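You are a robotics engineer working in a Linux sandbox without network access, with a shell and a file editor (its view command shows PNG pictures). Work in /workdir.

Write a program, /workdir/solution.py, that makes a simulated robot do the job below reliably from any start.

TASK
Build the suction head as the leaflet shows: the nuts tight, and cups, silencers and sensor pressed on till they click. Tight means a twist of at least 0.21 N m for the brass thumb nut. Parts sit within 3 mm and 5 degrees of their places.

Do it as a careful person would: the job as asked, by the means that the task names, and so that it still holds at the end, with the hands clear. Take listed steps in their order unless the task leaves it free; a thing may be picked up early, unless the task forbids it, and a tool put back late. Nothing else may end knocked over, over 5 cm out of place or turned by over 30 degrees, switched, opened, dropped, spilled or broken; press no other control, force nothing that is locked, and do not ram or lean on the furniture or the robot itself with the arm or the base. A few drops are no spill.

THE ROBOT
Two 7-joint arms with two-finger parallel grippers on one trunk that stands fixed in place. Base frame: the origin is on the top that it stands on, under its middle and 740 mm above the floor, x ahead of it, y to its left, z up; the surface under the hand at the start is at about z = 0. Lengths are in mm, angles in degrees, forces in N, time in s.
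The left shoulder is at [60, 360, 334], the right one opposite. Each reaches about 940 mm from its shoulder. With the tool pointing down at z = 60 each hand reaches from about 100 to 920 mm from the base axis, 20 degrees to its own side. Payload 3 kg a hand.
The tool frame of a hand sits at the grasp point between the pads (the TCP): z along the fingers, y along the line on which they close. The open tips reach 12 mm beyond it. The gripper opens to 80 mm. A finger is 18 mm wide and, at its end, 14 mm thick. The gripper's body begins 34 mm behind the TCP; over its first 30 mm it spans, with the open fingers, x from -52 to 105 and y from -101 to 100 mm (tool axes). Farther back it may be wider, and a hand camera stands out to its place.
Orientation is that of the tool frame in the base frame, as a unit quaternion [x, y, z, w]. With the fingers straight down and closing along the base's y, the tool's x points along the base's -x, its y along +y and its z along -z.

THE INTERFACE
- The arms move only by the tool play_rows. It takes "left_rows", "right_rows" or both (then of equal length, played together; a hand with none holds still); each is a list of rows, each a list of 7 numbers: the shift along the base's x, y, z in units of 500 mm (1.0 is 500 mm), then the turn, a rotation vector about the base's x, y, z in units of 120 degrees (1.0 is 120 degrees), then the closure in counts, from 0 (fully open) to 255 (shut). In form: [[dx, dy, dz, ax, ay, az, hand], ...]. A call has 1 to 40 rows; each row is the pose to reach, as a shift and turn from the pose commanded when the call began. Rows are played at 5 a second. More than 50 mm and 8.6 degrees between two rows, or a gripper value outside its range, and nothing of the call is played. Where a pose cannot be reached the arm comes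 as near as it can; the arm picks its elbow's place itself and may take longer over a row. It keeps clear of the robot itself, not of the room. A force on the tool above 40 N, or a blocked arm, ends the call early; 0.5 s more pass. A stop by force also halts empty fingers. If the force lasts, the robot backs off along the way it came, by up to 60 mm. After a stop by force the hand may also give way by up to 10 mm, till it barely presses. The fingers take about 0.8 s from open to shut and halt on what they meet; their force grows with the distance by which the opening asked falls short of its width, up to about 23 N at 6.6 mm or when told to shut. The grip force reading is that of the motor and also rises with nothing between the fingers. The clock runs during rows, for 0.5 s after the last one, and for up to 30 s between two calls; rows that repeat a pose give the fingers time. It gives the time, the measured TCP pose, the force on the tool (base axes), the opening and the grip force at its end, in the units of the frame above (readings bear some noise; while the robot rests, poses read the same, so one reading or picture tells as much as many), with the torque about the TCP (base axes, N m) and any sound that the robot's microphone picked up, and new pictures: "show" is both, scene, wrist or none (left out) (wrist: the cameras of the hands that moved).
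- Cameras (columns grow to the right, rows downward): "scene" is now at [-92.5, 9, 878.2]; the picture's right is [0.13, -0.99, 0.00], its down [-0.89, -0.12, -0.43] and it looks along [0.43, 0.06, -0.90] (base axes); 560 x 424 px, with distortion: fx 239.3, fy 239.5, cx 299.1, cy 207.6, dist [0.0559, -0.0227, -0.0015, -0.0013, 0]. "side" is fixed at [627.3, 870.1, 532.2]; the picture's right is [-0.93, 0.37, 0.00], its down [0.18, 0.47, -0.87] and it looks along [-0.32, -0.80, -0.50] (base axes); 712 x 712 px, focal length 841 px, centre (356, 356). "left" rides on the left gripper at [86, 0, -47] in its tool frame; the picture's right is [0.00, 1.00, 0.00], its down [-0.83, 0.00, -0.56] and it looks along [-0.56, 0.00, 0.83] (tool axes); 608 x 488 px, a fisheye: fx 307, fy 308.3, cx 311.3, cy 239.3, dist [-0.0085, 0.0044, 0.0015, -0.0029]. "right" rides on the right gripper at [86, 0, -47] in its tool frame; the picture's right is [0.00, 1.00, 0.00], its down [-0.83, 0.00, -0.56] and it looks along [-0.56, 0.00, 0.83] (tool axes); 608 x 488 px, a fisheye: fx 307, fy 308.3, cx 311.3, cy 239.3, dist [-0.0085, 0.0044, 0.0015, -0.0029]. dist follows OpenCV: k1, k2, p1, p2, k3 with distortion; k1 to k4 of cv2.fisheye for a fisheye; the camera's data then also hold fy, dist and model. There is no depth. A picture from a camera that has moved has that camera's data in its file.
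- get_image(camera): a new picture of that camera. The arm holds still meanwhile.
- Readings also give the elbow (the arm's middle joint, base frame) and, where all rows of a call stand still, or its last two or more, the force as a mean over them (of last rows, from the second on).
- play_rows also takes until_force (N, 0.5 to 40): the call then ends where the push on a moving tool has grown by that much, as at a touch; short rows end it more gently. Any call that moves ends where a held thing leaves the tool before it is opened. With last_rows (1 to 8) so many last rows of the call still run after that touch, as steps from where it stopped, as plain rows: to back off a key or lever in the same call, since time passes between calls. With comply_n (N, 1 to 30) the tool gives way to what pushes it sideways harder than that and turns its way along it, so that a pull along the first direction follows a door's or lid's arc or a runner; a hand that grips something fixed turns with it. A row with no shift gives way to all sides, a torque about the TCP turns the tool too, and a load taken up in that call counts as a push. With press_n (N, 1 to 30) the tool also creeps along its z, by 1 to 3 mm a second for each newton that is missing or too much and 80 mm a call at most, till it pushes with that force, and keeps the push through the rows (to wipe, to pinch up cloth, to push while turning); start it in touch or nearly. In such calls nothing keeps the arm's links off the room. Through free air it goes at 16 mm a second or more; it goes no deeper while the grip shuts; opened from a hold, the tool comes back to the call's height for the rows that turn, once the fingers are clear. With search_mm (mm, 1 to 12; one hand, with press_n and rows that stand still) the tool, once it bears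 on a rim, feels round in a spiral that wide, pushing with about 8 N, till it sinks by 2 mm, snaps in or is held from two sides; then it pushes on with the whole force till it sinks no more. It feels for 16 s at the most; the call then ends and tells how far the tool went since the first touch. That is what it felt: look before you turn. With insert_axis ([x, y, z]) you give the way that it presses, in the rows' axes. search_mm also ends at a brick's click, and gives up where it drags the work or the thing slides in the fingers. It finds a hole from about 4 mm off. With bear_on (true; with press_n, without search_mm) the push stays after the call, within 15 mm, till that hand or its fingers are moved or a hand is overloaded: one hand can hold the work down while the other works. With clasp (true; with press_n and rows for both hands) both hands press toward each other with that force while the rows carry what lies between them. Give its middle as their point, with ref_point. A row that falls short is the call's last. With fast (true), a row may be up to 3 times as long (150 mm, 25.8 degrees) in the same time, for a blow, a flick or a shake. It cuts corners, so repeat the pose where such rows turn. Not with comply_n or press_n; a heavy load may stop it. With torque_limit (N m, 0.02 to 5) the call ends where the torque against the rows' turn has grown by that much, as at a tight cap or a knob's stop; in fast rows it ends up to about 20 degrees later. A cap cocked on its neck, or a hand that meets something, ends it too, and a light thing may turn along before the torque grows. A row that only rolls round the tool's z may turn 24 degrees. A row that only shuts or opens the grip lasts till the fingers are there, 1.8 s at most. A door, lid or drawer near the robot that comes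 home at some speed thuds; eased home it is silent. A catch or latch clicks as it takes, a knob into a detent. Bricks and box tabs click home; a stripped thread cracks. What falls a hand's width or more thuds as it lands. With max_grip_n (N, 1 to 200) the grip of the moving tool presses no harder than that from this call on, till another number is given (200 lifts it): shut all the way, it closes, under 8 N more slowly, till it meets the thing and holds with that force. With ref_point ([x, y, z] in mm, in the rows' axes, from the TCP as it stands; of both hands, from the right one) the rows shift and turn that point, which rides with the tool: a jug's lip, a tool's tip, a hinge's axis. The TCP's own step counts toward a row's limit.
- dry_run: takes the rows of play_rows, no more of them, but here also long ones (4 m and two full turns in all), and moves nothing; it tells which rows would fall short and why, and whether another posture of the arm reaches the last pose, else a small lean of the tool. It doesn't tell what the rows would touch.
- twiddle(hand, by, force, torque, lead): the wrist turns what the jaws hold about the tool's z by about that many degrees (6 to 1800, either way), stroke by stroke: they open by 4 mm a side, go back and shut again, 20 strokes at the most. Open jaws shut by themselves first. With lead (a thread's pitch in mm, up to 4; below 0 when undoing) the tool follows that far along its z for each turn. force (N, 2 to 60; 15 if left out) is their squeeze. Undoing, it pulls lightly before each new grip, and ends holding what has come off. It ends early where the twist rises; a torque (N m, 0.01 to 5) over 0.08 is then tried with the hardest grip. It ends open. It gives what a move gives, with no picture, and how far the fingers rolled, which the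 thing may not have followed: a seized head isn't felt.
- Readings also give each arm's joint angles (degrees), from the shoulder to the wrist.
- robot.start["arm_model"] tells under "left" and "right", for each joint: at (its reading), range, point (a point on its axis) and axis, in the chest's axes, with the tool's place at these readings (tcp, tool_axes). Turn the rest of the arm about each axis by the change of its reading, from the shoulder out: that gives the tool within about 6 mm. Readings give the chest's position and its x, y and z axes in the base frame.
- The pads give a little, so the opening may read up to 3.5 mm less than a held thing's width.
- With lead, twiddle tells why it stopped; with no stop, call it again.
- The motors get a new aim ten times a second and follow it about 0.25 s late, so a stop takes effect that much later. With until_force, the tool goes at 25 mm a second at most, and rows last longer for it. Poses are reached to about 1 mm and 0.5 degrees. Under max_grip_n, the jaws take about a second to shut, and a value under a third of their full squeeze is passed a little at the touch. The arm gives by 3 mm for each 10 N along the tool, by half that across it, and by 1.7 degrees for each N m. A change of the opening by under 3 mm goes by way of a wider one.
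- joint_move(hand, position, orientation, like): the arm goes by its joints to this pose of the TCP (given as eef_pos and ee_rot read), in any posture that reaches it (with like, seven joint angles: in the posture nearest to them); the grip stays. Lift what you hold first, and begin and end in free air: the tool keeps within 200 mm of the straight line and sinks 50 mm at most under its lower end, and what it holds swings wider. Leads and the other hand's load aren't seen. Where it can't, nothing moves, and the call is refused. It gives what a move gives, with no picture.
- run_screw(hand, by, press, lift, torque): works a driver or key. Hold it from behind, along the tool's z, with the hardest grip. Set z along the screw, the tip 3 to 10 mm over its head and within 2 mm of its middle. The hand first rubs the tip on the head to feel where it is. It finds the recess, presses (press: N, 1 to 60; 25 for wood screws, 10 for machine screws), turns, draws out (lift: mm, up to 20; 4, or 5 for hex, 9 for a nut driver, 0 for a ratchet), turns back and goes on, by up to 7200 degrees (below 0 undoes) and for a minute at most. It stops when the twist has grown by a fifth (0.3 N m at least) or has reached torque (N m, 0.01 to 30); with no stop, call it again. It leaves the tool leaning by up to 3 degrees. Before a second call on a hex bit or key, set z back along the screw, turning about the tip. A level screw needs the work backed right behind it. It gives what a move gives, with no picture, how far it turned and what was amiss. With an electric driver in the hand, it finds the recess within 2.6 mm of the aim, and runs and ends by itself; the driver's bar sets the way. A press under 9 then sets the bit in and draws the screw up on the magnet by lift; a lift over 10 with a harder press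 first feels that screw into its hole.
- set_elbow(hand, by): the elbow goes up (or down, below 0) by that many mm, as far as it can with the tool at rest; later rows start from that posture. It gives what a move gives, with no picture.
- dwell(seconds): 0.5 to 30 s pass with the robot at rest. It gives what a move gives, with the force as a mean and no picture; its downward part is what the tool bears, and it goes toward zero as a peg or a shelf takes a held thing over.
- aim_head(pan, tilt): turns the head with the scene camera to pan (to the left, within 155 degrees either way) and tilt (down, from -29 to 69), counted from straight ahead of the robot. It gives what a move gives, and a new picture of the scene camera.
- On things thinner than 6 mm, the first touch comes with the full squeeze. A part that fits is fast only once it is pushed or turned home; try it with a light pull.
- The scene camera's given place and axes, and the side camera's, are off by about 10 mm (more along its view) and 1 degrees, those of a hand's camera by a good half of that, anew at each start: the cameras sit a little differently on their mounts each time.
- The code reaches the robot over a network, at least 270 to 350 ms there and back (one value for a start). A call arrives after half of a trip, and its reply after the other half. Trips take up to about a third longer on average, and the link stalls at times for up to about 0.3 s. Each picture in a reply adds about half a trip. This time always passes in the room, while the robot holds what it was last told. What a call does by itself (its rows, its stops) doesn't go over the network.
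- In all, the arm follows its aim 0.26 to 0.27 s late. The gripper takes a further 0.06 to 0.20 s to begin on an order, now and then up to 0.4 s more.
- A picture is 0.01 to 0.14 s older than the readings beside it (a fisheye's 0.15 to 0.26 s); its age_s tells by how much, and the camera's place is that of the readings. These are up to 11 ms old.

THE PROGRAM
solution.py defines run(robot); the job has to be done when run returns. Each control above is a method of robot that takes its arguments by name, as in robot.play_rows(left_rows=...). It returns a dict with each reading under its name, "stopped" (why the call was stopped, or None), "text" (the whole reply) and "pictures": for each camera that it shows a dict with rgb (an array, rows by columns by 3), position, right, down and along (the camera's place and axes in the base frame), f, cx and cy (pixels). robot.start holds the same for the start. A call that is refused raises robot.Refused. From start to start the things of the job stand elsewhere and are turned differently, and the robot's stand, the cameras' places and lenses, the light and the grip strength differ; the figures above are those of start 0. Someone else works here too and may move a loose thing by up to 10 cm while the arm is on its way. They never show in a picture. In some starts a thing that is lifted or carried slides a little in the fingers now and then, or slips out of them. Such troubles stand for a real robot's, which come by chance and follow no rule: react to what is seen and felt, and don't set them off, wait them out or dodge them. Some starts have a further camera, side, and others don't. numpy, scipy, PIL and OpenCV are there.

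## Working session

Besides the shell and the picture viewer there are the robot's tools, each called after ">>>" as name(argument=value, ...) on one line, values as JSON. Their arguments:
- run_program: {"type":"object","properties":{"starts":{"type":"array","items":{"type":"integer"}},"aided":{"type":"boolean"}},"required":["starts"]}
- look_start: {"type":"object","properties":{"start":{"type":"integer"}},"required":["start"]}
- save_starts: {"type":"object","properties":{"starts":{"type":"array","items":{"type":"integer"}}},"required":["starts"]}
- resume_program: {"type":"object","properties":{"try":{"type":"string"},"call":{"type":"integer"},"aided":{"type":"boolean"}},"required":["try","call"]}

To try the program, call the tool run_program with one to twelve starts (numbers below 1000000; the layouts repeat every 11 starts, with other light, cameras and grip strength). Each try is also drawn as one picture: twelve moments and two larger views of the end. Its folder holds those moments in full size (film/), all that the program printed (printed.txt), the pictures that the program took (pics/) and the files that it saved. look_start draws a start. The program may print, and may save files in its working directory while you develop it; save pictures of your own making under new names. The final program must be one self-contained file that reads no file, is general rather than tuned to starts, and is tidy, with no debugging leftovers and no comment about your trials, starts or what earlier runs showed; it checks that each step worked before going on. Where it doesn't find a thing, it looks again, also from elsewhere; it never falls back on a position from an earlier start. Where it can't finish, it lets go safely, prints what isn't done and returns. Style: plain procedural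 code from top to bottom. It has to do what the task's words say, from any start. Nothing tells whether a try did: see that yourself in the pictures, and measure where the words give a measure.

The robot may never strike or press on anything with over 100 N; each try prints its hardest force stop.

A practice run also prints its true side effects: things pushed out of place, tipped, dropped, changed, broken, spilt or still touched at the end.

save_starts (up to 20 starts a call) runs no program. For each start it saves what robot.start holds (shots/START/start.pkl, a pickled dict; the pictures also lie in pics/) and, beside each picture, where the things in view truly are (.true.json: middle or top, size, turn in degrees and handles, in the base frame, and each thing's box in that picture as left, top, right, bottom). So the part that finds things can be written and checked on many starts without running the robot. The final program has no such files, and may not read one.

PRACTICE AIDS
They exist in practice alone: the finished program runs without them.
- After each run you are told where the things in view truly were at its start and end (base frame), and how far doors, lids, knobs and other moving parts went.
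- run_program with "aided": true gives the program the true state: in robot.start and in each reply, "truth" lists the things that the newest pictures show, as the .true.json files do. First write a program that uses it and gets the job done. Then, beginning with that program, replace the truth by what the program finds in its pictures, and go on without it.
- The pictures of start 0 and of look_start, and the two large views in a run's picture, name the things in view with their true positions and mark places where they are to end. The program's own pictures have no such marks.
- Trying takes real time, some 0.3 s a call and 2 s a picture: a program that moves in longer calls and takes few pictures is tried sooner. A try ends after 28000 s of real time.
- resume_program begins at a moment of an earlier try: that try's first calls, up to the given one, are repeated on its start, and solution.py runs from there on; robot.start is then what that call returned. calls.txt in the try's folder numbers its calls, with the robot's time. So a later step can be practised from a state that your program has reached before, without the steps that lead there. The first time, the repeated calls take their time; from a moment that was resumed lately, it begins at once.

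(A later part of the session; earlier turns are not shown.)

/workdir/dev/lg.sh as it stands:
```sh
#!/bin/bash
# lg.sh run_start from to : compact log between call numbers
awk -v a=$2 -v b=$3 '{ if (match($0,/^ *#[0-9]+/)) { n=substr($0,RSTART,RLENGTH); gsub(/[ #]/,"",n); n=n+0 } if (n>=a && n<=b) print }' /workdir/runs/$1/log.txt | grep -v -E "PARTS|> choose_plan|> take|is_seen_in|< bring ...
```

>>> run_program(starts=[110,111,112,113,114,115,116,117,118,119,120])

```text
start 110: the program ran to its end; ended at 1044 s after 427 calls; force stops 0; side effects: none; picture: runs/022_start110/film.png
truly, at the start (base frame, mm): slotted side plate middle [306.0, 151.0, 31.0], turned 85.0 degrees; slotted side plate middle [380.0, -167.0, 31.0], turned -60.0 degrees; ejector cartridge middle [371.0, -374.0, 21.0], turned 121.0 degrees; ejector cartridge middle [492.0, -115.0, 21.0], turned 164.0 degrees; suction cup middle [264.0, 356.0, 25.0], turned 77.0 degrees; suction cup middle [222.0, 257.0, 17.0], turned -94.0 degrees; suction cup middle [491.0, 176.0, 17.0], turned 90.0 degrees; suction cup middle [134.0, 143.0, 17.0], turned -128.0 degrees; suction cup middle [368.0, 242.0, 17.0], turned 39.0 degrees; suction cup middle [607.0, 363.0, 17.0], turned -108.0 degrees; brass thumb nut middle [150.0, 260.0, 8.0], turned 168.0 degrees; brass thumb nut middle [288.0, 515.0, 8.0], turned 98.0 degrees; brass thumb nut middle [197.0, -17.0, 8.0], turned 136.0 degrees; brass thumb nut middle [75.0, -198.0, 8.0], turned -28.0 degrees; silencer middle [508.0, -223.0, 17.0], turned -20.0 degrees; silencer middle [80.0, -92.0, 17.0], turned -144.0 degrees
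truly, at the end (base frame, mm): slotted side plate middle [366.0, 128.0, 89.0], turned 90.0 degrees; slotted side plate middle [365.0, -129.0, 89.0], turned -90.0 degrees; ejector cartridge middle [453.0, -30.0, 63.0], turned 178.0 degrees; suction cup middle [264.0, 356.0, 25.0], turned 77.0 degrees; suction cup middle [222.0, 257.0, 17.0], turned -94.0 degrees; suction cup middle [491.0, 176.0, 17.0], turned 90.0 degrees; suction cup middle [134.0, 143.0, 17.0], turned -128.0 degrees; suction cup middle [368.0, 242.0, 17.0], turned 39.0 degrees; suction cup middle [607.0, 363.0, 17.0], turned -108.0 degrees; brass thumb nut middle [150.0, 260.0, 8.0], turned 168.0 degrees; brass thumb nut middle [333.0, 116.0, 70.0], turned 8.0 degrees; brass thumb nut middle [397.0, 116.0, 70.0], turned 180.0 degrees; brass thumb nut middle [333.0, -116.0, 70.0], turned -53.0 degrees; silencer middle [453.0, -30.0, 81.0], turned 10.0 degrees; silencer middle [453.0, 30.0, 81.0], turned -70.0 degrees; carton sensor middle [232.0, -253.0, 23.0], turned -154.0 degrees
Not done: 1 x nut not fitted, 6 x cup not fitted, 1 x sensor not fitted

start 111: the program ran to its end; ended at 1704 s after 700 calls; force stops 1, the hardest at 48 N; side effects: none; picture: runs/022_start111/film.png
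truly, at the start (base frame, mm): slotted side plate middle [503.0, 379.0, 31.0], turned -17.0 degrees; slotted side plate middle [213.0, 125.0, 31.0], turned 147.0 degrees; ejector cartridge middle [265.0, -214.0, 21.0], turned -95.0 degrees; ejector cartridge middle [268.0, -2.0, 21.0], turned 46.0 degrees; suction cup middle [510.0, 506.0, 17.0], turned -77.0 degrees; suction cup middle [559.0, 620.0, 17.0], turned -112.0 degrees; suction cup middle [84.0, 572.0, 17.0], turned -162.0 degrees; suction cup middle [171.0, 233.0, 17.0], turned 31.0 degrees; suction cup middle [200.0, 320.0, 17.0], turned -45.0 degrees; suction cup middle [334.0, 733.0, 17.0], turned 172.0 degrees; brass thumb nut middle [313.0, 411.0, 8.0], turned -80.0 degrees; brass thumb nut middle [177.0, 440.0, 8.0], turned -147.0 degrees; brass thumb nut middle [172.0, 19.0, 8.0], turned 5.0 degrees; brass thumb nut middle [420.0, 21.0, 8.0], turned 35.0 degrees; silencer middle [152.0, -160.0, 17.0], turned 6.0 degrees; silencer middle [179.0, -28.0, 17.0], turned -166.0 degrees
truly, at the end (base frame, mm): slotted side plate middle [365.0, 328.0, 89.0], turned 90.0 degrees; slotted side plate middle [365.0, 72.0, 89.0], turned -90.0 degrees; ejector cartridge middle [454.0, 170.0, 63.0], turned -50.0 degrees; ejector cartridge middle [453.0, 230.0, 63.0], turned 91.0 degrees; suction cup middle [397.0, 200.0, 82.0], turned -107.0 degrees; suction cup middle [397.0, 258.0, 82.0], turned -118.0 degrees; suction cup middle [333.0, 200.0, 83.0], turned 76.0 degrees; suction cup middle [333.0, 142.0, 82.0], turned -44.0 degrees; suction cup middle [397.0, 142.0, 82.0], turned -75.0 degrees; suction cup middle [333.0, 258.0, 82.0], turned 97.0 degrees; brass thumb nut middle [397.0, 316.0, 70.0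], turned -139.0 degrees; brass thumb nut middle [333.0, 316.0, 70.0], turned 43.0 degrees; brass thumb nut middle [397.0, 84.0, 70.0], turned 40.0 degrees; brass thumb nut middle [333.0, 84.0, 70.0], turned 113.0 degrees; silencer middle [453.0, 170.0, 81.0], turned 50.0 degrees; silencer middle [453.0, 230.0, 81.0], turned -120.0 degrees
The suction head is built.

start 112: the program ran to its end; ended at 1441 s after 495 calls; force stops 0; side effects: none; picture: runs/022_start112/film.png
truly, at the start (base frame, mm): slotted side plate middle [176.0, 184.0, 31.0], turned -84.0 degrees; slotted side plate middle [332.0, -122.0, 31.0], turned -76.0 degrees; ejector cartridge middle [188.0, -113.0, 21.0], turned 20.0 degrees; ejector cartridge middle [270.0, -338.0, 21.0], turned -120.0 degrees; suction cup middle [523.0, 440.0, 17.0], turned -155.0 degrees; suction cup middle [293.0, 563.0, 17.0], turned 39.0 degrees; suction cup middle [461.0, 475.0, 17.0], turned 98.0 degrees; suction cup middle [184.0, 337.0, 15.0], turned -80.0 degrees; suction cup middle [40.0, 229.0, 17.0], turned -59.0 degrees; suction cup middle [348.0, 417.0, 25.0], turned 142.0 degrees; brass thumb nut middle [133.0, 33.0, 8.0], turned 15.0 degrees; brass thumb nut middle [118.0, 87.0, 8.0], turned 159.0 degrees; brass thumb nut middle [278.0, -438.0, 8.0], turned 52.0 degrees; brass thumb nut middle [357.0, -390.0, 8.0], turned -105.0 degrees; silencer middle [44.0, -200.0, 17.0], turned -119.0 degrees; silencer middle [446.0, -234.0, 17.0], turned 111.0 degrees
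truly, at the end (base frame, mm): slotted side plate middle [316.0, 178.0, 89.0], turned 90.0 degrees; slotted side plate middle [314.0, -77.0, 89.0], turned -90.0 degrees; ejector cartridge middle [403.0, 80.0, 63.0], turned 50.0 degrees; ejector cartridge middle [403.0, 20.0, 63.0], turned -105.0 degrees; suction cup middle [283.0, 50.0, 82.0], turned 147.0 degrees; suction cup middle [283.0, 108.0, 82.0], turned -51.0 degrees; suction cup middle [347.0, 108.0, 82.0], turned 84.0 degrees; suction cup middle [283.0, -8.0, 82.0], turned -114.0 degrees; suction cup middle [347.0, -8.0, 82.0], turned -29.0 degrees; suction cup middle [347.0, 50.0, 82.0], turned 112.0 degrees; brass thumb nut middle [347.0, 166.0, 70.0], turned -34.0 degrees; brass thumb nut middle [283.0, 166.0, 70.0], turned 178.0 degrees; brass thumb nut middle [347.0, -66.0, 70.0], turned 158.0 degrees; brass thumb nut middle [283.0, -66.0, 70.0], turned -33.0 degrees; silencer middle [403.0, 80.0, 81.0], turned -74.0 degrees; silencer middle [403.0, 20.0, 81.0], turned 141.0 degrees
The suction head is built.

start 113: the program ran to its end; ended at 1333 s after 438 calls; force stops 1, the hardest at 40 N; side effects: none; picture: runs/022_start113/film.png
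truly, at the start (base frame, mm): slotted side plate middle [172.0, 25.0, 31.0], turned -3.0 degrees; slotted side plate middle [467.0, -173.0, 31.0], turned -24.0 degrees; ejector cartridge middle [251.0, -232.0, 21.0], turned 3.0 degrees; ejector cartridge middle [495.0, -329.0, 21.0], turned 132.0 degrees; suction cup middle [217.0, 250.0, 17.0], turned 30.0 degrees; suction cup middle [413.0, 219.0, 17.0], turned 139.0 degrees; suction cup middle [476.0, 140.0, 17.0], turned 50.0 degrees; suction cup middle [483.0, 387.0, 17.0], turned -34.0 degrees; suction cup middle [91.0, 224.0, 17.0], turned -178.0 degrees; suction cup middle [306.0, 233.0, 17.0], turned -24.0 degrees; brass thumb nut middle [527.0, 320.0, 8.0], turned -108.0 degrees; brass thumb nut middle [164.0, 440.0, 8.0], turned -12.0 degrees; brass thumb nut middle [214.0, -90.0, 8.0], turned -123.0 degrees; brass thumb nut middle [134.0, -206.0, 8.0], turned 102.0 degrees; silencer middle [254.0, -171.0, 17.0], turned -43.0 degrees; silencer middle [492.0, -400.0, 17.0], turned -90.0 degrees
truly, at the end (base frame, mm): slotted side plate middle [364.0, 127.0, 89.0], turned 90.0 degrees; slotted side plate middle [365.0, -129.0, 89.0], turned -90.0 degrees; ejector cartridge middle [454.0, 29.0, 63.0], turned 60.0 degrees; ejector cartridge middle [453.0, -30.0, 63.0], turned 162.0 degrees; suction cup middle [333.0, 58.0, 82.0], turned -15.0 degrees; suction cup middle [397.0, -58.0, 82.0], turned 139.0 degrees; suction cup middle [333.0, -58.0, 82.0], turned 65.0 degrees; suction cup middle [397.0, 58.0, 82.0], turned -78.0 degrees; suction cup middle [333.0, 0.0, 82.0], turned 122.0 degrees; suction cup middle [397.0, 0.0, 82.0], turned -14.0 degrees; brass thumb nut middle [333.0, 116.0, 70.0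], turned -83.0 degrees; brass thumb nut middle [397.0, 116.0, 70.0], turned 180.0 degrees; brass thumb nut middle [397.0, -116.0, 70.0], turned -58.0 degrees; brass thumb nut middle [333.0, -116.0, 70.0], turned 109.0 degrees; silencer middle [453.0, 30.0, 81.0], turned -13.0 degrees; silencer middle [453.0, -30.0, 81.0], turned -45.0 degrees
The suction head is built.

start 114: the program ran to its end; ended at 1257 s after 415 calls; force stops 0; side effects: none; picture: runs/022_start114/film.png
truly, at the start (base frame, mm): slotted side plate middle [171.0, 73.0, 31.0], turned -19.0 degrees; slotted side plate middle [406.0, -126.0, 31.0], turned -86.0 degrees; ejector cartridge middle [335.0, -394.0, 21.0], turned -63.0 degrees; ejector cartridge middle [399.0, -296.0, 21.0], turned 42.0 degrees; suction cup middle [494.0, 357.0, 17.0], turned -162.0 degrees; suction cup middle [238.0, 225.0, 17.0], turned -180.0 degrees; suction cup middle [390.0, 596.0, 17.0], turned 77.0 degrees; suction cup middle [466.0, 271.0, 17.0], turned -50.0 degrees; suction cup middle [302.0, 361.0, 17.0], turned -160.0 degrees; suction cup middle [301.0, 604.0, 17.0], turned 59.0 degrees; brass thumb nut middle [77.0, 150.0, 8.0], turned -49.0 degrees; brass thumb nut middle [485.0, 140.0, 8.0], turned 167.0 degrees; brass thumb nut middle [207.0, -79.0, 8.0], turned 105.0 degrees; brass thumb nut middle [511.0, 31.0, 8.0], turned 30.0 degrees; silencer middle [296.0, -95.0, 17.0], turned 79.0 degrees; silencer middle [174.0, -181.0, 17.0], turned -39.0 degrees
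truly, at the end (base frame, mm): slotted side plate middle [365.0, 228.0, 89.0], turned 90.0 degrees; slotted side plate middle [364.0, -28.0, 89.0], turned -90.0 degrees; ejector cartridge middle [454.0, 69.0, 63.0], turned -3.0 degrees; ejector cartridge middle [453.0, 130.0, 63.0], turned 87.0 degrees; suction cup middle [397.0, 100.0, 82.0], turned 152.0 degrees; suction cup middle [397.0, 42.0, 82.0], turned -120.0 degrees; suction cup middle [397.0, 158.0, 82.0], turned 61.0 degrees; suction cup middle [333.0, 42.0, 82.0], turned -65.0 degrees; suction cup middle [333.0, 100.0, 82.0], turned -174.0 degrees; suction cup middle [333.0, 158.0, 82.0], turned -17.0 degrees; brass thumb nut middle [397.0, 216.0, 70.0], turned -87.0 degrees; brass thumb nut middle [333.0, 216.0, 70.0], turned 109.0 degrees; brass thumb nut middle [397.0, -16.0, 70.0], turned 168.0 degrees; brass thumb nut middle [333.0, -16.0, 70.0], turned 125.0 degrees; silencer middle [453.0, 130.0, 81.0], turned 109.0 degrees; silencer middle [453.0, 70.0, 81.0], turned 6.0 degrees
The suction head is built.

start 115: the program ran to its end; ended at 1527 s after 607 calls; force stops 0; side effects: none; picture: runs/022_start115/film.png
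truly, at the start (base frame, mm): slotted side plate middle [516.0, 223.0, 31.0], turned 78.0 degrees; slotted side plate middle [337.0, -164.0, 31.0], turned -104.0 degrees; ejector cartridge middle [225.0, -29.0, 21.0], turned -58.0 degrees; ejector cartridge middle [151.0, -109.0, 21.0], turned -49.0 degrees; suction cup middle [284.0, 225.0, 17.0], turned 176.0 degrees; suction cup middle [201.0, 405.0, 17.0], turned -17.0 degrees; suction cup middle [505.0, 308.0, 17.0], turned 30.0 degrees; suction cup middle [175.0, 183.0, 17.0], turned 41.0 degrees; suction cup middle [286.0, 487.0, 17.0], turned -65.0 degrees; suction cup middle [516.0, 73.0, 17.0], turned 57.0 degrees; brass thumb nut middle [150.0, 74.0, 8.0], turned 40.0 degrees; brass thumb nut middle [452.0, 494.0, 8.0], turned -80.0 degrees; brass thumb nut middle [212.0, -324.0, 8.0], turned -91.0 degrees; brass thumb nut middle [518.0, -40.0, 8.0], turned 59.0 degrees; silencer middle [167.0, -423.0, 17.0], turned 134.0 degrees; silencer middle [263.0, -435.0, 17.0], turned -78.0 degrees
truly, at the end (base frame, mm): slotted side plate middle [364.0, 128.0, 89.0], turned 90.0 degrees; slotted side plate middle [366.0, -127.0, 89.0], turned -90.0 degrees; ejector cartridge middle [452.0, 30.0, 63.0], turned -28.0 degrees; ejector cartridge middle [454.0, -29.0, 63.0], turned -18.0 degrees; suction cup middle [333.0, 0.0, 82.0], turned 147.0 degrees; suction cup middle [333.0, 58.0, 82.0], turned -47.0 degrees; suction cup middle [397.0, 0.0, 82.0], turned -45.0 degrees; suction cup middle [397.0, -58.0, 82.0], turned -3.0 degrees; suction cup middle [397.0, 58.0, 82.0], turned -127.0 degrees; suction cup middle [333.0, -58.0, 82.0], turned 13.0 degrees; brass thumb nut middle [333.0, 116.0, 70.0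], turned 59.0 degrees; brass thumb nut middle [397.0, 116.0, 70.0], turned 166.0 degrees; brass thumb nut middle [397.0, -116.0, 70.0], turned -29.0 degrees; brass thumb nut middle [333.0, -116.0, 70.0], turned 179.0 degrees; silencer middle [453.0, -30.0, 81.0], turned -135.0 degrees; silencer middle [453.0, 30.0, 81.0], turned -1.0 degrees
The suction head is built.

start 116: the program ran to its end; ended at 3333 s after 1765 calls; force stops 3, the hardest at 42 N; side effects: none; picture: runs/022_start116/film.png
truly, at the start (base frame, mm): slotted side plate middle [397.0, 105.0, 31.0], turned 78.0 degrees; slotted side plate middle [398.0, -296.0, 31.0], turned 164.0 degrees; ejector cartridge middle [172.0, -86.0, 21.0], turned -26.0 degrees; ejector cartridge middle [232.0, -267.0, 21.0], turned -36.0 degrees; suction cup middle [215.0, 384.0, 17.0], turned -159.0 degrees; suction cup middle [30.0, 223.0, 17.0], turned -163.0 degrees; suction cup middle [451.0, -45.0, 17.0], turned 175.0 degrees; suction cup middle [115.0, 51.0, 17.0], turned 162.0 degrees; suction cup middle [355.0, 196.0, 25.0], turned 75.0 degrees; suction cup middle [443.0, 237.0, 17.0], turned 88.0 degrees; brass thumb nut middle [159.0, -35.0, 8.0], turned -106.0 degrees; brass thumb nut middle [243.0, 128.0, 8.0], turned 26.0 degrees; brass thumb nut middle [490.0, -390.0, 8.0], turned 33.0 degrees; brass thumb nut middle [249.0, -547.0, 8.0], turned -112.0 degrees; silencer middle [207.0, -335.0, 17.0], turned 101.0 degrees; silencer middle [372.0, -477.0, 17.0], turned -44.0 degrees
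truly, at the end (base frame, mm): slotted side plate middle [316.0, 28.0, 89.0], turned 90.0 degrees; slotted side plate middle [315.0, -229.0, 89.0], turned -90.0 degrees; ejector cartridge middle [403.0, -69.0, 63.0], turned 19.0 degrees; ejector cartridge middle [402.0, -130.0, 63.0], turned -5.0 degrees; suction cup middle [347.0, -42.0, 82.0], turned 96.0 degrees; suction cup middle [347.0, -158.0, 82.0], turned -119.0 degrees; suction cup middle [283.0, -158.0, 82.0], turned -138.0 degrees; suction cup middle [283.0, -100.0, 82.0], turned 117.0 degrees; suction cup middle [347.0, -100.0, 82.0], turned 60.0 degrees; suction cup middle [283.0, -42.0, 82.0], turned 59.0 degrees; brass thumb nut middle [347.0, -216.0, 70.0], turned -14.0 degrees; brass thumb nut middle [283.0, 16.0, 70.0], turned 43.0 degrees; brass thumb nut middle [347.0, 16.0, 70.0], turned 176.0 degrees; brass thumb nut middle [283.0, -216.0, 70.0], turned -56.0 degrees; silencer middle [403.0, -70.0, 81.0], turned 131.0 degrees; silencer middle [403.0, -130.0, 81.0], turned 16.0 degrees
The suction head is built.

start 117: the program ran to its end; ended at 1420 s after 617 calls; force stops 0; side effects: none; picture: runs/022_start117/film.png
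truly, at the start (base frame, mm): slotted side plate middle [370.0, 131.0, 31.0], turned 89.0 degrees; slotted side plate middle [126.0, -227.0, 31.0], turned 18.0 degrees; ejector cartridge middle [261.0, -119.0, 21.0], turned -35.0 degrees; ejector cartridge middle [534.0, -371.0, 21.0], turned 15.0 degrees; suction cup middle [574.0, 286.0, 17.0], turned 55.0 degrees; suction cup middle [436.0, 237.0, 17.0], turned 158.0 degrees; suction cup middle [358.0, 479.0, 17.0], turned -137.0 degrees; suction cup middle [192.0, 102.0, 17.0], turned 67.0 degrees; suction cup middle [64.0, 238.0, 17.0], turned -77.0 degrees; suction cup middle [473.0, 173.0, 17.0], turned 16.0 degrees; brass thumb nut middle [266.0, 485.0, 8.0], turned -82.0 degrees; brass thumb nut middle [138.0, 5.0, 8.0], turned 9.0 degrees; brass thumb nut middle [220.0, 16.0, 8.0], turned -89.0 degrees; brass thumb nut middle [208.0, -436.0, 8.0], turned -83.0 degrees; silencer middle [268.0, -173.0, 17.0], turned -76.0 degrees; silencer middle [448.0, -133.0, 17.0], turned 63.0 degrees
truly, at the end (base frame, mm): slotted side plate middle [365.0, -127.0, 89.0], turned -90.0 degrees; slotted side plate middle [364.0, 128.0, 89.0], turned 90.0 degrees; ejector cartridge middle [453.0, 29.0, 63.0], turned -36.0 degrees; ejector cartridge middle [453.0, -30.0, 63.0], turned 61.0 degrees; suction cup middle [397.0, 58.0, 82.0], turned 85.0 degrees; suction cup middle [333.0, 0.0, 82.0], turned 128.0 degrees; suction cup middle [333.0, 58.0, 82.0], turned 148.0 degrees; suction cup middle [397.0, -58.0, 82.0], turned -7.0 degrees; suction cup middle [64.0, 238.0, 17.0], turned -77.0 degrees; suction cup middle [333.0, -58.0, 82.0], turned 1.0 degrees; brass thumb nut middle [333.0, 116.0, 70.0], turned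 175.0 degrees; brass thumb nut middle [333.0, -116.0, 70.0], turned 71.0 degrees; brass thumb nut middle [397.0, 116.0, 70.0], turned -130.0 degrees; brass thumb nut middle [397.0, -116.0, 70.0], turned 40.0 degrees; silencer middle [453.0, -30.0, 81.0], turned -75.0 degrees; silencer middle [453.0, 30.0, 81.0], turned 18.0 degrees
Not done: 1 x cup not fitted, 1 x sensor not fitted

start 118: the program ran to its end; ended at 1249 s after 422 calls; force stops 1, the hardest at 40 N; side effects: none; picture: runs/022_start118/film.png
truly, at the start (base frame, mm): slotted side plate middle [443.0, 113.0, 31.0], turned -67.0 degrees; slotted side plate middle [517.0, -305.0, 31.0], turned 178.0 degrees; ejector cartridge middle [188.0, -135.0, 21.0], turned 173.0 degrees; ejector cartridge middle [174.0, -548.0, 21.0], turned -1.0 degrees; suction cup middle [266.0, 333.0, 15.0], turned 7.0 degrees; suction cup middle [601.0, 232.0, 17.0], turned 163.0 degrees; suction cup middle [558.0, 354.0, 17.0], turned -99.0 degrees; suction cup middle [190.0, 195.0, 17.0], turned -112.0 degrees; suction cup middle [246.0, 92.0, 17.0], turned 33.0 degrees; suction cup middle [388.0, 383.0, 17.0], turned -31.0 degrees; brass thumb nut middle [174.0, -19.0, 8.0], turned 123.0 degrees; brass thumb nut middle [479.0, 16.0, 8.0], turned 19.0 degrees; brass thumb nut middle [234.0, 17.0, 8.0], turned -151.0 degrees; brass thumb nut middle [125.0, -157.0, 8.0], turned 18.0 degrees; silencer middle [451.0, -548.0, 17.0], turned 51.0 degrees; silencer middle [475.0, -400.0, 17.0], turned -105.0 degrees
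truly, at the end (base frame, mm): slotted side plate middle [365.0, 29.0, 89.0], turned 90.0 degrees; slotted side plate middle [366.0, -228.0, 89.0], turned -90.0 degrees; ejector cartridge middle [453.0, -70.0, 63.0], turned -156.0 degrees; ejector cartridge middle [453.0, -131.0, 63.0], turned 74.0 degrees; suction cup middle [397.0, -100.0, 82.0], turned -105.0 degrees; suction cup middle [333.0, -100.0, 82.0], turned 73.0 degrees; suction cup middle [333.0, -42.0, 82.0], turned 156.0 degrees; suction cup middle [397.0, -158.0, 82.0], turned -173.0 degrees; suction cup middle [333.0, -158.0, 82.0], turned -28.0 degrees; suction cup middle [397.0, -42.0, 82.0], turned -76.0 degrees; brass thumb nut middle [397.0, -216.0, 70.0], turned -163.0 degrees; brass thumb nut middle [333.0, 16.0, 70.0], turned 90.0 degrees; brass thumb nut middle [397.0, 16.0, 70.0], turned 173.0 degrees; brass thumb nut middle [333.0, -216.0, 70.0], turned 47.0 degrees; silencer middle [453.0, -130.0, 81.0], turned 110.0 degrees; silencer middle [453.0, -70.0, 81.0], turned -59.0 degrees
The suction head is built.

start 119: the program ran to its end; ended at 1334 s after 476 calls; force stops 0; side effects: none; picture: runs/022_start119/film.png
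truly, at the start (base frame, mm): slotted side plate middle [370.0, 111.0, 31.0], turned 57.0 degrees; slotted side plate middle [303.0, -294.0, 31.0], turned -77.0 degrees; ejector cartridge middle [295.0, -182.0, 21.0], turned -108.0 degrees; ejector cartridge middle [476.0, -209.0, 21.0], turned 164.0 degrees; suction cup middle [196.0, -17.0, 17.0], turned -173.0 degrees; suction cup middle [260.0, -17.0, 17.0], turned 5.0 degrees; suction cup middle [189.0, 266.0, 17.0], turned -171.0 degrees; suction cup middle [408.0, 381.0, 17.0], turned 124.0 degrees; suction cup middle [593.0, 304.0, 17.0], turned 165.0 degrees; suction cup middle [504.0, 160.0, 17.0], turned 26.0 degrees; brass thumb nut middle [222.0, 96.0, 8.0], turned 173.0 degrees; brass thumb nut middle [145.0, 206.0, 8.0], turned -1.0 degrees; brass thumb nut middle [301.0, -498.0, 8.0], turned -93.0 degrees; brass thumb nut middle [202.0, -91.0, 8.0], turned 40.0 degrees; silencer middle [114.0, -240.0, 17.0], turned -60.0 degrees; silencer middle [477.0, -524.0, 17.0], turned -178.0 degrees
truly, at the end (base frame, mm): slotted side plate middle [365.0, 28.0, 89.0], turned 90.0 degrees; slotted side plate middle [364.0, -229.0, 89.0], turned -91.0 degrees; ejector cartridge middle [453.0, -70.0, 63.0], turned -92.0 degrees; suction cup middle [397.0, -158.0, 82.0], turned 112.0 degrees; suction cup middle [333.0, -158.0, 82.0], turned 35.0 degrees; suction cup middle [397.0, -100.0, 82.0], turned -171.0 degrees; suction cup middle [397.0, -42.0, 82.0], turned 63.0 degrees; suction cup middle [333.0, -42.0, 82.0], turned 150.0 degrees; suction cup middle [333.0, -100.0, 82.0], turned -20.0 degrees; brass thumb nut middle [333.0, 16.0, 70.0], turned 168.0 degrees; brass thumb nut middle [397.0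, 16.0, 70.0], turned -11.0 degrees; brass thumb nut middle [333.0, -216.0, 70.0], turned 36.0 degrees; brass thumb nut middle [397.0, -216.0, 70.0], turned 6.0 degrees; silencer middle [453.0, -70.0, 81.0], turned -60.0 degrees; silencer middle [453.0, -130.0, 81.0], turned -118.0 degrees; carton sensor middle [279.0, -100.0, 66.0], turned 120.0 degrees
The suction head is built.

start 120: the program ran to its end; ended at 1019 s after 409 calls; force stops 0; side effects: head nut1 on the floor; picture: runs/022_start120/film.png
truly, at the start (base frame, mm): slotted side plate middle [473.0, -14.0, 31.0], turned 17.0 degrees; slotted side plate middle [401.0, -406.0, 31.0], turned 95.0 degrees; ejector cartridge middle [144.0, -535.0, 21.0], turned 36.0 degrees; ejector cartridge middle [499.0, -270.0, 21.0], turned -105.0 degrees; suction cup middle [518.0, 94.0, 17.0], turned -125.0 degrees; suction cup middle [512.0, 209.0, 17.0], turned -42.0 degrees; suction cup middle [323.0, 66.0, 15.0], turned 164.0 degrees; suction cup middle [117.0, -18.0, 17.0], turned -73.0 degrees; suction cup middle [77.0, 47.0, 17.0], turned 103.0 degrees; suction cup middle [249.0, 244.0, 16.0], turned -161.0 degrees; brass thumb nut middle [356.0, 274.0, 8.0], turned 34.0 degrees; brass thumb nut middle [243.0, -144.0, 8.0], turned -134.0 degrees; brass thumb nut middle [314.0, -606.0, 8.0], turned 145.0 degrees; brass thumb nut middle [214.0, -406.0, 8.0], turned -157.0 degrees; silencer middle [121.0, -489.0, 17.0], turned 111.0 degrees; silencer middle [446.0, -599.0, 17.0], turned -90.0 degrees
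truly, at the end (base frame, mm): slotted side plate middle [364.0, -73.0, 89.0], turned 90.0 degrees; slotted side plate middle [365.0, -327.0, 89.0], turned -90.0 degrees; ejector cartridge middle [453.0, -230.0, 63.0], turned 140.0 degrees; ejector cartridge middle [453.0, -170.0, 63.0], turned -91.0 degrees; suction cup middle [518.0, 94.0, 17.0], turned -125.0 degrees; suction cup middle [512.0, 209.0, 17.0], turned -42.0 degrees; suction cup middle [323.0, 66.0, 15.0], turned 164.0 degrees; suction cup middle [117.0, -18.0, 17.0], turned -73.0 degrees; suction cup middle [77.0, 47.0, 17.0], turned 103.0 degrees; suction cup middle [249.0, 244.0, 16.0], turned -161.0 degrees; brass thumb nut middle [395.0, 615.0, -732.0], turned -95.0 degrees; brass thumb nut middle [397.0, -84.0, 70.0], turned -180.0 degrees; brass thumb nut middle [333.0, -316.0, 70.0], turned -45.0 degrees; brass thumb nut middle [225.0, -356.0, 8.0], turned 112.0 degrees; silencer middle [453.0, -170.0, 81.0], turned -145.0 degrees; silencer middle [453.0, -230.0, 81.0], turned -31.0 degrees
Not done: 2 x nut not fitted, 6 x cup not fitted, 1 x sensor not fitted
```

```bash
cd /workdir/dev; python sm.py 022 | cut -c1-330
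```

```text
== 022_start110
table pla#13 nut#100; cartridge .55 .53; silencer .78 .77; plate .49 .40; gap 0.4 0.3 0.3; nut .63 .26 .57; jm 163 270 400; final .71 .70 .37 .40 .57 .59 .59 .69 .69 .38 .40 .54 .57 .59 .67 .71 .39 .37 .60 .62 .56
185 nut < choose_plan None cpu 6.5
258 nut < choose_plan None cpu 5.5
264 nut l 18  [332.1 -116.7 134.3] -50.2 -0.4 op 0.0 F [-0.4 0.2 0.0]  row 16: the held thing left the tool; the comma thud  PIC
264 nut > put_aside  left nut grip(held [-0.1 0.0 20.6])
264 nut > look_again  nut@[332.1 -116.7 8.0]
292 nut < choose_plan None cpu 5.7
366 nut < choose_plan None cpu 5.6
393 nut < choose_plan None cpu 5.5
422 nut < choose_plan None cpu 6.8
== 022_start111
cartridge .54 .53; search sil#44 cup#585 cup#617 cup#682; silencer .78 .74; plate .46 .41; jm 70 406 502 621; gap 0.2 0.3 0.3 0.2; nut .59 .53 .63 .35; table nut#301 nut#381 nut#395 cup#588 cup#645; cup .47 .70 .67 .68 .71 .67; sensor .66; final .74 .74 .41 .38 .63 .64 .61 .60 .70 .65 .66 .63 .68 .69 .63
72 plat > look_again  plate@[213.8 125.1 31.0] s0.51
76 plat < take None  plate@[213.8 125.1 31.0] s0.51
391 nut > look_again  nut@[501.2 399.9 8.0] s0.33
585 cup l 10 {'press_n': 14 'search_mm': 4} [397.8 256.9 85.1] -44.2 0.8 op 33.2 F [2.7 -1.5 -3.1]  row 10: LIMIT  snap [0.2 -0.3 -6.8]
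606 cup l 2  [333.2 199.6 92.5] -60.3 0.0 op 48.3 F [0.5 -0.2 0.3]   pop
== 022_start112
table pla#13 sen#23 car#52 nut#122 nut#232 cup#406 cup#418 cup#421 cup#455; cartridge .58 .57; silencer .73 .73; plate .37 .45; jm 122; gap 0.2 0.4 0.2 0.4; nut .57 .54 .65 .20; search nut#256; cup .52 .61 .51 .57 .57 .60; sensor .64; final .72 .77 .41 .42 .55 .61 .64 .63 .64 .62 .56 .57 .57 .51 .64
415 cup > look_again  cup@[520.1 499.8 16.5] s0.12
421 cup < take None  cup@[517.4 493.7 16.4] t70 s0.55
== 022_start113
cartridge .57 .54; silencer .78 .80; search sil#58 cup#348 cup#400; plate .47 .58; jm 83 404 438; table nut#91 nut#102 nut#113; gap 0.3 0.3 0.3 0.5; nut .61 .51 .65 .58; cup .75 .73 .69 .72 .59 .62; sensor .65; final .70 .73 .39 .41 .63 .59 .60 .59 .72 .69 .72 .69 .68 .70 .63
111 nut < choose_plan None cpu 3.5
223 nut l 12 {uf: 3} [396.9 115.5 90.3] -89.9 -0.1 op 9.6 F [-0.7 0.2 1.7]  row 12: LIMIT
== 022_start114
table nut#14 nut#151; cartridge .55 .56; jm 51 88; silencer .71 .74; plate .43 .45; gap 0.2 0.5 0.5 0.2; nut .60 .57 .64 .28; search cup#333 cup#357 cup#396; cup .52 .57 .60 .64 .69 .53; sensor .64; final .68 .69 .39 .39 .56 .60 .62 .61 .67 .56 .61 .47 .62 .51 .60

== 022_start115
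table nut#13 sil#49 nut#395; cartridge .55 .56; silencer .78 .80; plate .45 .50; jm 98 187; gap 0.2 0.4 0.6 0.3; nut .13 .63 .64 .49; search cup#516 cup#535; cup .57 .65 .48 .43 .58 .67; sensor .64; final .73 .69 .39 .40 .61 .63 .60 .55 .61 .66 .58 .56 .60 .52 .63
274 nut r 32  [429.0 -250.2 164.1] 72.9 0.1 op 0.0 F [-0.6 -0.1 0.0]  row 20: the held thing left the tool; the comm thud  PIC
274 nut > put_aside  right nut grip(held [-0.6 -0.0 20.7])
274 nut > look_again  nut@[429.0 -250.2 8.0]
== 022_start116
table cup#13 nut#103 nut#117 nut#130 cup#1573 cup#1584; jm 26 65 103 483 1504 1619 1765; cartridge .57 .55; silencer .69 .77; plate .56 .45; gap 0.3 0.3 0.4 0.3 0.4 0.3 0.2 0.2 0.4 0.2 0.5 0.3 0.3 0.4 0.2 0.3 0.4 0.3 0.3 0.3 0.4 0.4 0.1 0.4; nut .60 .60 .58 .37; search nut#219 nut#498 nut#767 nut#774 nut#1050 nut#1329 nut#1336 n
110 nut r 16  [261.7 -552.6 106.4] -30.0 10.1 op 0.0 F [-1.0 0.5 0.3]  row 9: the held thing left the tool; the comma   PIC
110 nut > put_aside  right nut grip(held [-1.7 0.0 19.6])
110 nut > look_again  nut@[261.7 -552.6 8.0]
126 nut > look_again  nut@[337.0 -596.4 8.0] s0.34
200 nut r 28  [489.1 -387.8 165.8] 45.8 -0.2 op 0.2 F [0.1 -0.1 0.6]  row 12: the held thing left the tool; the comm   PIC
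200 nut > put_aside  right nut grip(held [0.3 0.0 19.7])
200 nut > look_again  nut@[489.1 -387.8 8.0]
263 nut r 2  [347.5 -215.5 84.8] 99.7 0.1 op 15.2 F [-1.0 1.8 3.8]  row 1: LIMIT
472 nut < tighten False
476 nut > put_aside  right nut grip(held [-0.0 0.0 19.5])
744 nut < tighten False
748 nut > put_aside  right nut grip(held [-0.3 0.0 20.5])
1027 nut < tighten False
1031 nut > put_aside  right nut grip(held [-0.4 0.0 20.0])
1306 nut < tighten False
1310 nut > put_aside  right nut grip(held [-0.2 0.0 19.7])
1339 nut < start_thread False
1339 nut > put_aside  right nut grip(held [-0.1 0.0 19.7])
1351 nut r 26  [367.0 -234.4 163.1] 123.5 0.3 op 0.0 F [-0.7 0.3 0.5]  row 21: the held thing left the tool; the comm   PIC
1351 nut > put_aside  right nut grip(held [0.7 -0.0 19.9])
1351 nut > look_again  nut@[367.0 -234.4 8.0]
1362 nut r 19  [160.8 -35.8 129.5] 135.1 0.1 op 0.2 F [0.1 -0.3 0.6]  row 9: the held thing left the tool; the comma   PIC
1362 nut > put_aside  right nut grip(held [0.6 0.0 19.8])
1362 nut > look_again  nut@[160.8 -35.8 8.0]
1498 nut > search_everywhere  nut
1580 cup l 22  [528.6 380.1 111.3] -29.2 40.0 op 0.0 F [1.3 0.3 -0.9]  row 18: the held thing left the tool; the comma   PIC
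1580 cup > put_aside  left cup grip(held [-19.1 0.0 20.0])
1580 cup > look_again  cup@[528.6 380.1 16.5]
1654 cup < choose_plan None cpu 11.8
1700 cup < choose_plan None cpu 11.9
1756 sens r 10 {'press_n': 14 'search_mm': 4} [228.0 -100.2 75.0] 150.1 -0.1 op 17.0 F [-0.6 2.0 -0.2]  row 10: LIMIT  [-0.8 -0.5 -2.2]
1757 sens r 10 {'press_n': 14 'search_mm': 7} [228.3 -99.6 74.7] 150.1 -0.1 op 17.0 F [0.7 -0.5 2.3]  row 2: LIMIT  snap [0.4 0.4 -0.2]
1758 sens r 2  [227.7 -100.5 74.6] 150.2 -0.1 op 27.1 F [0.8 0.0 -0.1]   pop
== 022_start117
table pla#13 nut#99 nut#304 nut#373; cartridge .56 .55; silencer .80 .72; jm 63; plate .49 .43; search pla#97 nut#328 cup#494 cup#530; gap 0.2 0.3 0.3 0.6; nut .53 .56 .64 .54; cup .71 .69 .66 .72 .55; final .70 .73 .37 .38 .59 .60 .60 .58 .67 .61 .60 .73 .61 .72 .72 .38 .39 .56 .58 .58 .62 .58 .58 .55 .60 .56 .71 .75 .37 .38 .6
352 nut l 35  [330.5 -117.4 90.4] -131.1 0.1 op 0.1 F [0.1 0.2 1.2]  row 35: the held thing left the tool; the comma
520 cup < choose_plan None cpu 6.1
556 cup < choose_plan None cpu 5.7
584 cup < choose_plan None cpu 5.5
612 cup < choose_plan None cpu 5.4
== 022_start118
table car#13 cup#338; search car#35 cup#324 cup#336 cup#360 sen#414; cartridge .55 .57; jm 50 422; silencer .77 .79; plate .55 .47; gap 0.4 0.1 0.5 0.1; nut .68 .49 .50 .68; cup .53 .70 .43 .60 .71 .64; sensor .63; final .71 .69 .44 .36 .58 .61 .57 .56 .59 .57 .60 .48 .52 .42 .65
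238 nut l 11 {uf: 3} [332.7 16.2 90.5] -90.0 0.4 op 9.3 F [0.6 -0.6 0.6]  row 11: LIMIT
== 022_start119
jm 9 92; cartridge .58 .56; search car#40 pla#105 nut#221 cup#397 cup#422 cup#454 sen#469; table sil#56 nut#128 nut#139; silencer .80 .79; plate .54 .55; gap 0.2 0.2 0.2 0.4; nut .55 .58 .63 .62; cup .61 .71 .45 .54 .69 .59; sensor .66; final .71 .70 .35 .39 .61 .59 .60 .60 .58 .66 .55 .65 .60 .69 .67

== 022_start120
table car#13 sil#55 pla#77 nut#189 nut#209; cartridge .59 .59; silencer .76 .77; plate .43 .48; jm 100 221 313 325 340 409; gap 0.3 0.4; nut .51 .53; final .69 .67 .43 .35 .53 .51 .66 .64 .39 .40 .58 .58 .66 .62 .39 .39 .56 .56
116 nut l 26  [365.4 213.8 164.8] -11.8 0.3 op 0.0 F [-0.1 0.4 -0.4]  row 14: the held thing left the tool; the comma thud thud  PIC
116 nut > put_aside  left nut grip(held [-0.1 0.0 20.2])
116 nut > look_again  nut@[365.4 213.8 8.0]
196 nut r 22  [244.1 -441.4 104.0] -63.3 39.7 op 0.0 F [-0.3 -0.1 0.1]  row 10: the held thing left the tool; the comm   PIC
196 nut > put_aside  right nut grip(held [-7.0 -0.0 17.8])
196 nut > look_again  nut@[244.1 -441.4 8.0]
311 nut > search_everywhere  nut
358 nut < choose_plan None cpu 6.0
380 nut < choose_plan None cpu 5.1
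402 nut < choose_plan None cpu 5.2
```

```bash
cd /workdir/dev; ./lg.sh 022_start111 579 608 200; echo; ./lg.sh 022_start116 1750 1760 200
```

```text
#579 t1427 l 6 {uf: 4} [560.6 620.3 26.9] -45.0 0.3 op 55.8 F [0.6 1.2 0.1] 
#580 t1428 l 1 {uf: 4} [559.8 620.0 27.2] -45.0 0.1 op 55.8 F [-0.2 0.6 0.1] 
#581 t1430 l 2 [559.7 620.2 27.1] -45.0 -0.2 op 36.6 F [-0.4 0.3 0.4] 
< take grip(held [0.1 0.0 27.1]) cup@[559.6 620.1 16.5] s0.72
#582 t1436 l 25 [396.0 257.3 122.3] -44.7 0.1 op 36.6 F [0.1 -0.3 -0.2] PIC
> press_in left cup [397.2 257.6 92.6 315.0 0.0]
#583 t1438 l 4 {uf: 4} [397.4 257.9 107.3] -45.0 -0.3 op 36.6 F [1.1 -0.5 -0.2] 
#584 t1440 l 8 {uf: 5} [397.6 257.4 92.1] -45.0 -0.1 op 36.6 F [-1.3 -0.1 -0.7] row 8: FORCE 
#585 t1447 l 10 {p: 14 s: 4} [397.8 256.9 85.1] -44.2 0.8 op 33.2 F [2.7 -1.5 -3.1] row 10: the force on the tool passed its limit snap [0.2 -0.3 -6.8] 
< press_in True 
#586 t1449 l 2 [397.8 256.9 85.1] -44.2 0.9 op 49.3 F [0.0 0.2 -1.0] 
#587 t1452 l 12 {uf: 10} [398.3 256.4 129.9] -44.2 1.2 op 49.3 F [0.8 0.1 -0.2] PIC
> seat_score () cup@[397.1 257.7 82.0]
< seat_score 0.70 
> bring cup@[84.7 572.1 16.5] s0.68 cup@[333.1 199.7 82.0]
#588 left hand would fall short: row 12 13 24 (row 12: joint 1 4 at its end (1 is at the shoulder); short by 30.0 mm and 0.0 degrees; another posture of the arm reaches the last pose)
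< choose_plan plan(left table grip [83.9 570.8 27.4 60.0 30.0] end [159.3 678.4 27.4 60.0 30.0]) cpu 3.5 
#590 t1463 l 25 [96.3 592.4 70.5] 60.1 29.7 op 55.1 F [-0.2 -0.7 -0.7] PIC
#591 t1466 l 7 {uf: 4} [88.9 581.7 48.7] 60.0 30.2 op 55.1 F [0.3 0.3 0.4] 
#592 t1468 l 7 {uf: 4} [83.7 571.0 27.3] 60.0 30.2 op 55.1 F [-0.4 0.2 -0.3] 
#593 t1470 l 2 [83.5 570.9 27.5] 60.0 29.8 op 36.2 F [0.1 -0.7 0.7] 
< take grip(held [-14.8 0.0 23.2]) cup@[83.6 572.2 16.5] s0.56
#594 t1474 l 17 [158.7 678.7 57.1] 59.7 30.4 op 36.2 F [0.2 -1.1 -0.2] PIC
> set_down left cup grip(held [-14.8 0.0 23.2]) [159.3 678.4 27.4 60.0 30.0]
#595 t1477 l 12 {uf: 2.5} [159.5 677.4 27.5] 60.2 29.9 op 36.2 F [-0.3 -0.6 1.1] row 12: FORCE 
#596 t1479 l 2 [159.4 677.4 27.4] 60.2 29.9 op 48.1 F [0.2 0.5 0.2] 
#597 t1482 l 11 {uf: 10} [170.4 697.4 66.4] 60.2 29.9 op 48.1 F [0.5 0.2 0.5] PIC
< set_down None 
> bring cup@[159.5 678.5 16.5] s0.50 cup@[333.1 199.7 82.0]
< choose_plan plan(left seat grip [159.5 678.5 27.0 60.0 0.0] end [333.1 199.7 92.5 300.0 0.0]) 
#599 t1487 l 11 [159.4 678.6 76.4] 60.1 -0.3 op 55.3 F [0.0 0.6 0.6] PIC
#600 t1489 l 7 {uf: 4} [159.8 678.5 52.3] 59.8 -0.2 op 55.3 F [-0.1 0.7 0.5] 
#601 t1492 l 7 {uf: 4} [159.6 678.6 26.2] 60.0 -0.1 op 55.3 F [0.0 0.1 0.0] 
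#602 t1493 l 2 [159.5 678.8 26.6] 60.0 0.2 op 36.2 F [-1.7 0.9 0.2] 
< take grip(held [0.0 0.0 26.6]) cup@[159.5 678.7 16.5] s0.68
#603 t1500 l 31 [333.1 199.4 121.5] -59.8 0.0 op 36.2 F [0.5 -0.2 -0.1] PIC
> press_in left cup [333.1 199.7 92.1 300.0 0.0]
#604 t1502 l 4 {uf: 4} [332.9 199.5 107.3] -59.7 -0.1 op 36.2 F [-0.3 -0.1 0.2] 
#605 t1505 l 8 {uf: 5} [333.2 199.5 91.7] -60.3 0.0 op 36.2 F [1.3 -1.1 -1.2] row 8: FORCE 
< press_in True 
#606 t1507 l 2 [333.2 199.6 92.5] -60.3 0.0 op 48.3 F [0.5 -0.2 0.3] pop 
#607 t1510 l 12 {uf: 10} [333.0 200.0 137.6] -60.3 0.0 op 48.3 F [0.5 0.4 -0.5] PIC
> seat_score () cup@[333.1 199.7 82.0]
< seat_score 0.67 
> bring cup@[509.2 505.5 16.5] s0.72 cup@[397.1 199.7 82.0]
< choose_plan plan(left seat grip [509.2 505.5 27.0 345.0 0.0] end [397.1 199.7 92.5 315.0 0.0]) 

#1750 t3288 r 2 [430.0 -429.3 33.2] 90.3 0.2 op 17.1 F [0.1 0.3 0.4] 
< take grip(held [0.2 0.0 33.2]) sensor@[430.3 -429.5 22.5] s0.59
#1751 t3294 r 27 [229.0 -100.7 105.5] 149.7 -0.1 op 17.1 F [0.1 0.2 -0.8] PIC
> press_in right sensor [228.8 -100.2 76.2 150.0 0.0]
#1752 t3296 r 3 {uf: 4} [229.6 -100.0 95.1] 150.2 -0.2 op 17.1 F [1.2 0.1 -0.7] 
#1753 t3297 r 1 {uf: 4} [227.9 -100.3 93.9] 149.7 0.5 op 17.1 F [0.9 0.0 0.1] 
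#1754 t3298 r 1 {uf: 4} [229.4 -100.1 94.7] 150.1 -0.1 op 17.1 F [-0.1 -0.2 -1.3] 
#1755 t3300 r 9 {uf: 5} [228.9 -99.8 89.9] 150.1 -0.1 op 17.1 F [-0.4 0.8 -0.3] row 4: FORCE 
#1756 t3303 r 10 {p: 14 s: 4} [228.0 -100.2 75.0] 150.1 -0.1 op 17.0 F [-0.6 2.0 -0.2] row 10: the force on the tool passed its limit [-0.8 -0.5 -2.2] 
#1757 t3304 r 10 {p: 14 s: 7} [228.3 -99.6 74.7] 150.1 -0.1 op 17.0 F [0.7 -0.5 2.3] row 2: the force on the tool passed its limit snap [0.4 0.4 -0.2] 
< press_in True 
#1758 t3306 r 2 [227.7 -100.5 74.6] 150.2 -0.1 op 27.1 F [0.8 0.0 -0.1] pop 
#1759 t3310 r 12 {uf: 10} [228.7 -100.4 119.4] 150.2 -0.1 op 27.1 F [-0.2 -0.2 -1.2] PIC
> seat_score () sensor@[229.0 -100.3 65.5]
< seat_score 0.66 
> inspect 
#1760 t3312 r 6 [323.5 -34.5 180.1] 150.1 14.2 op 80.0 F [-0.8 0.2 -0.2] PIC
```

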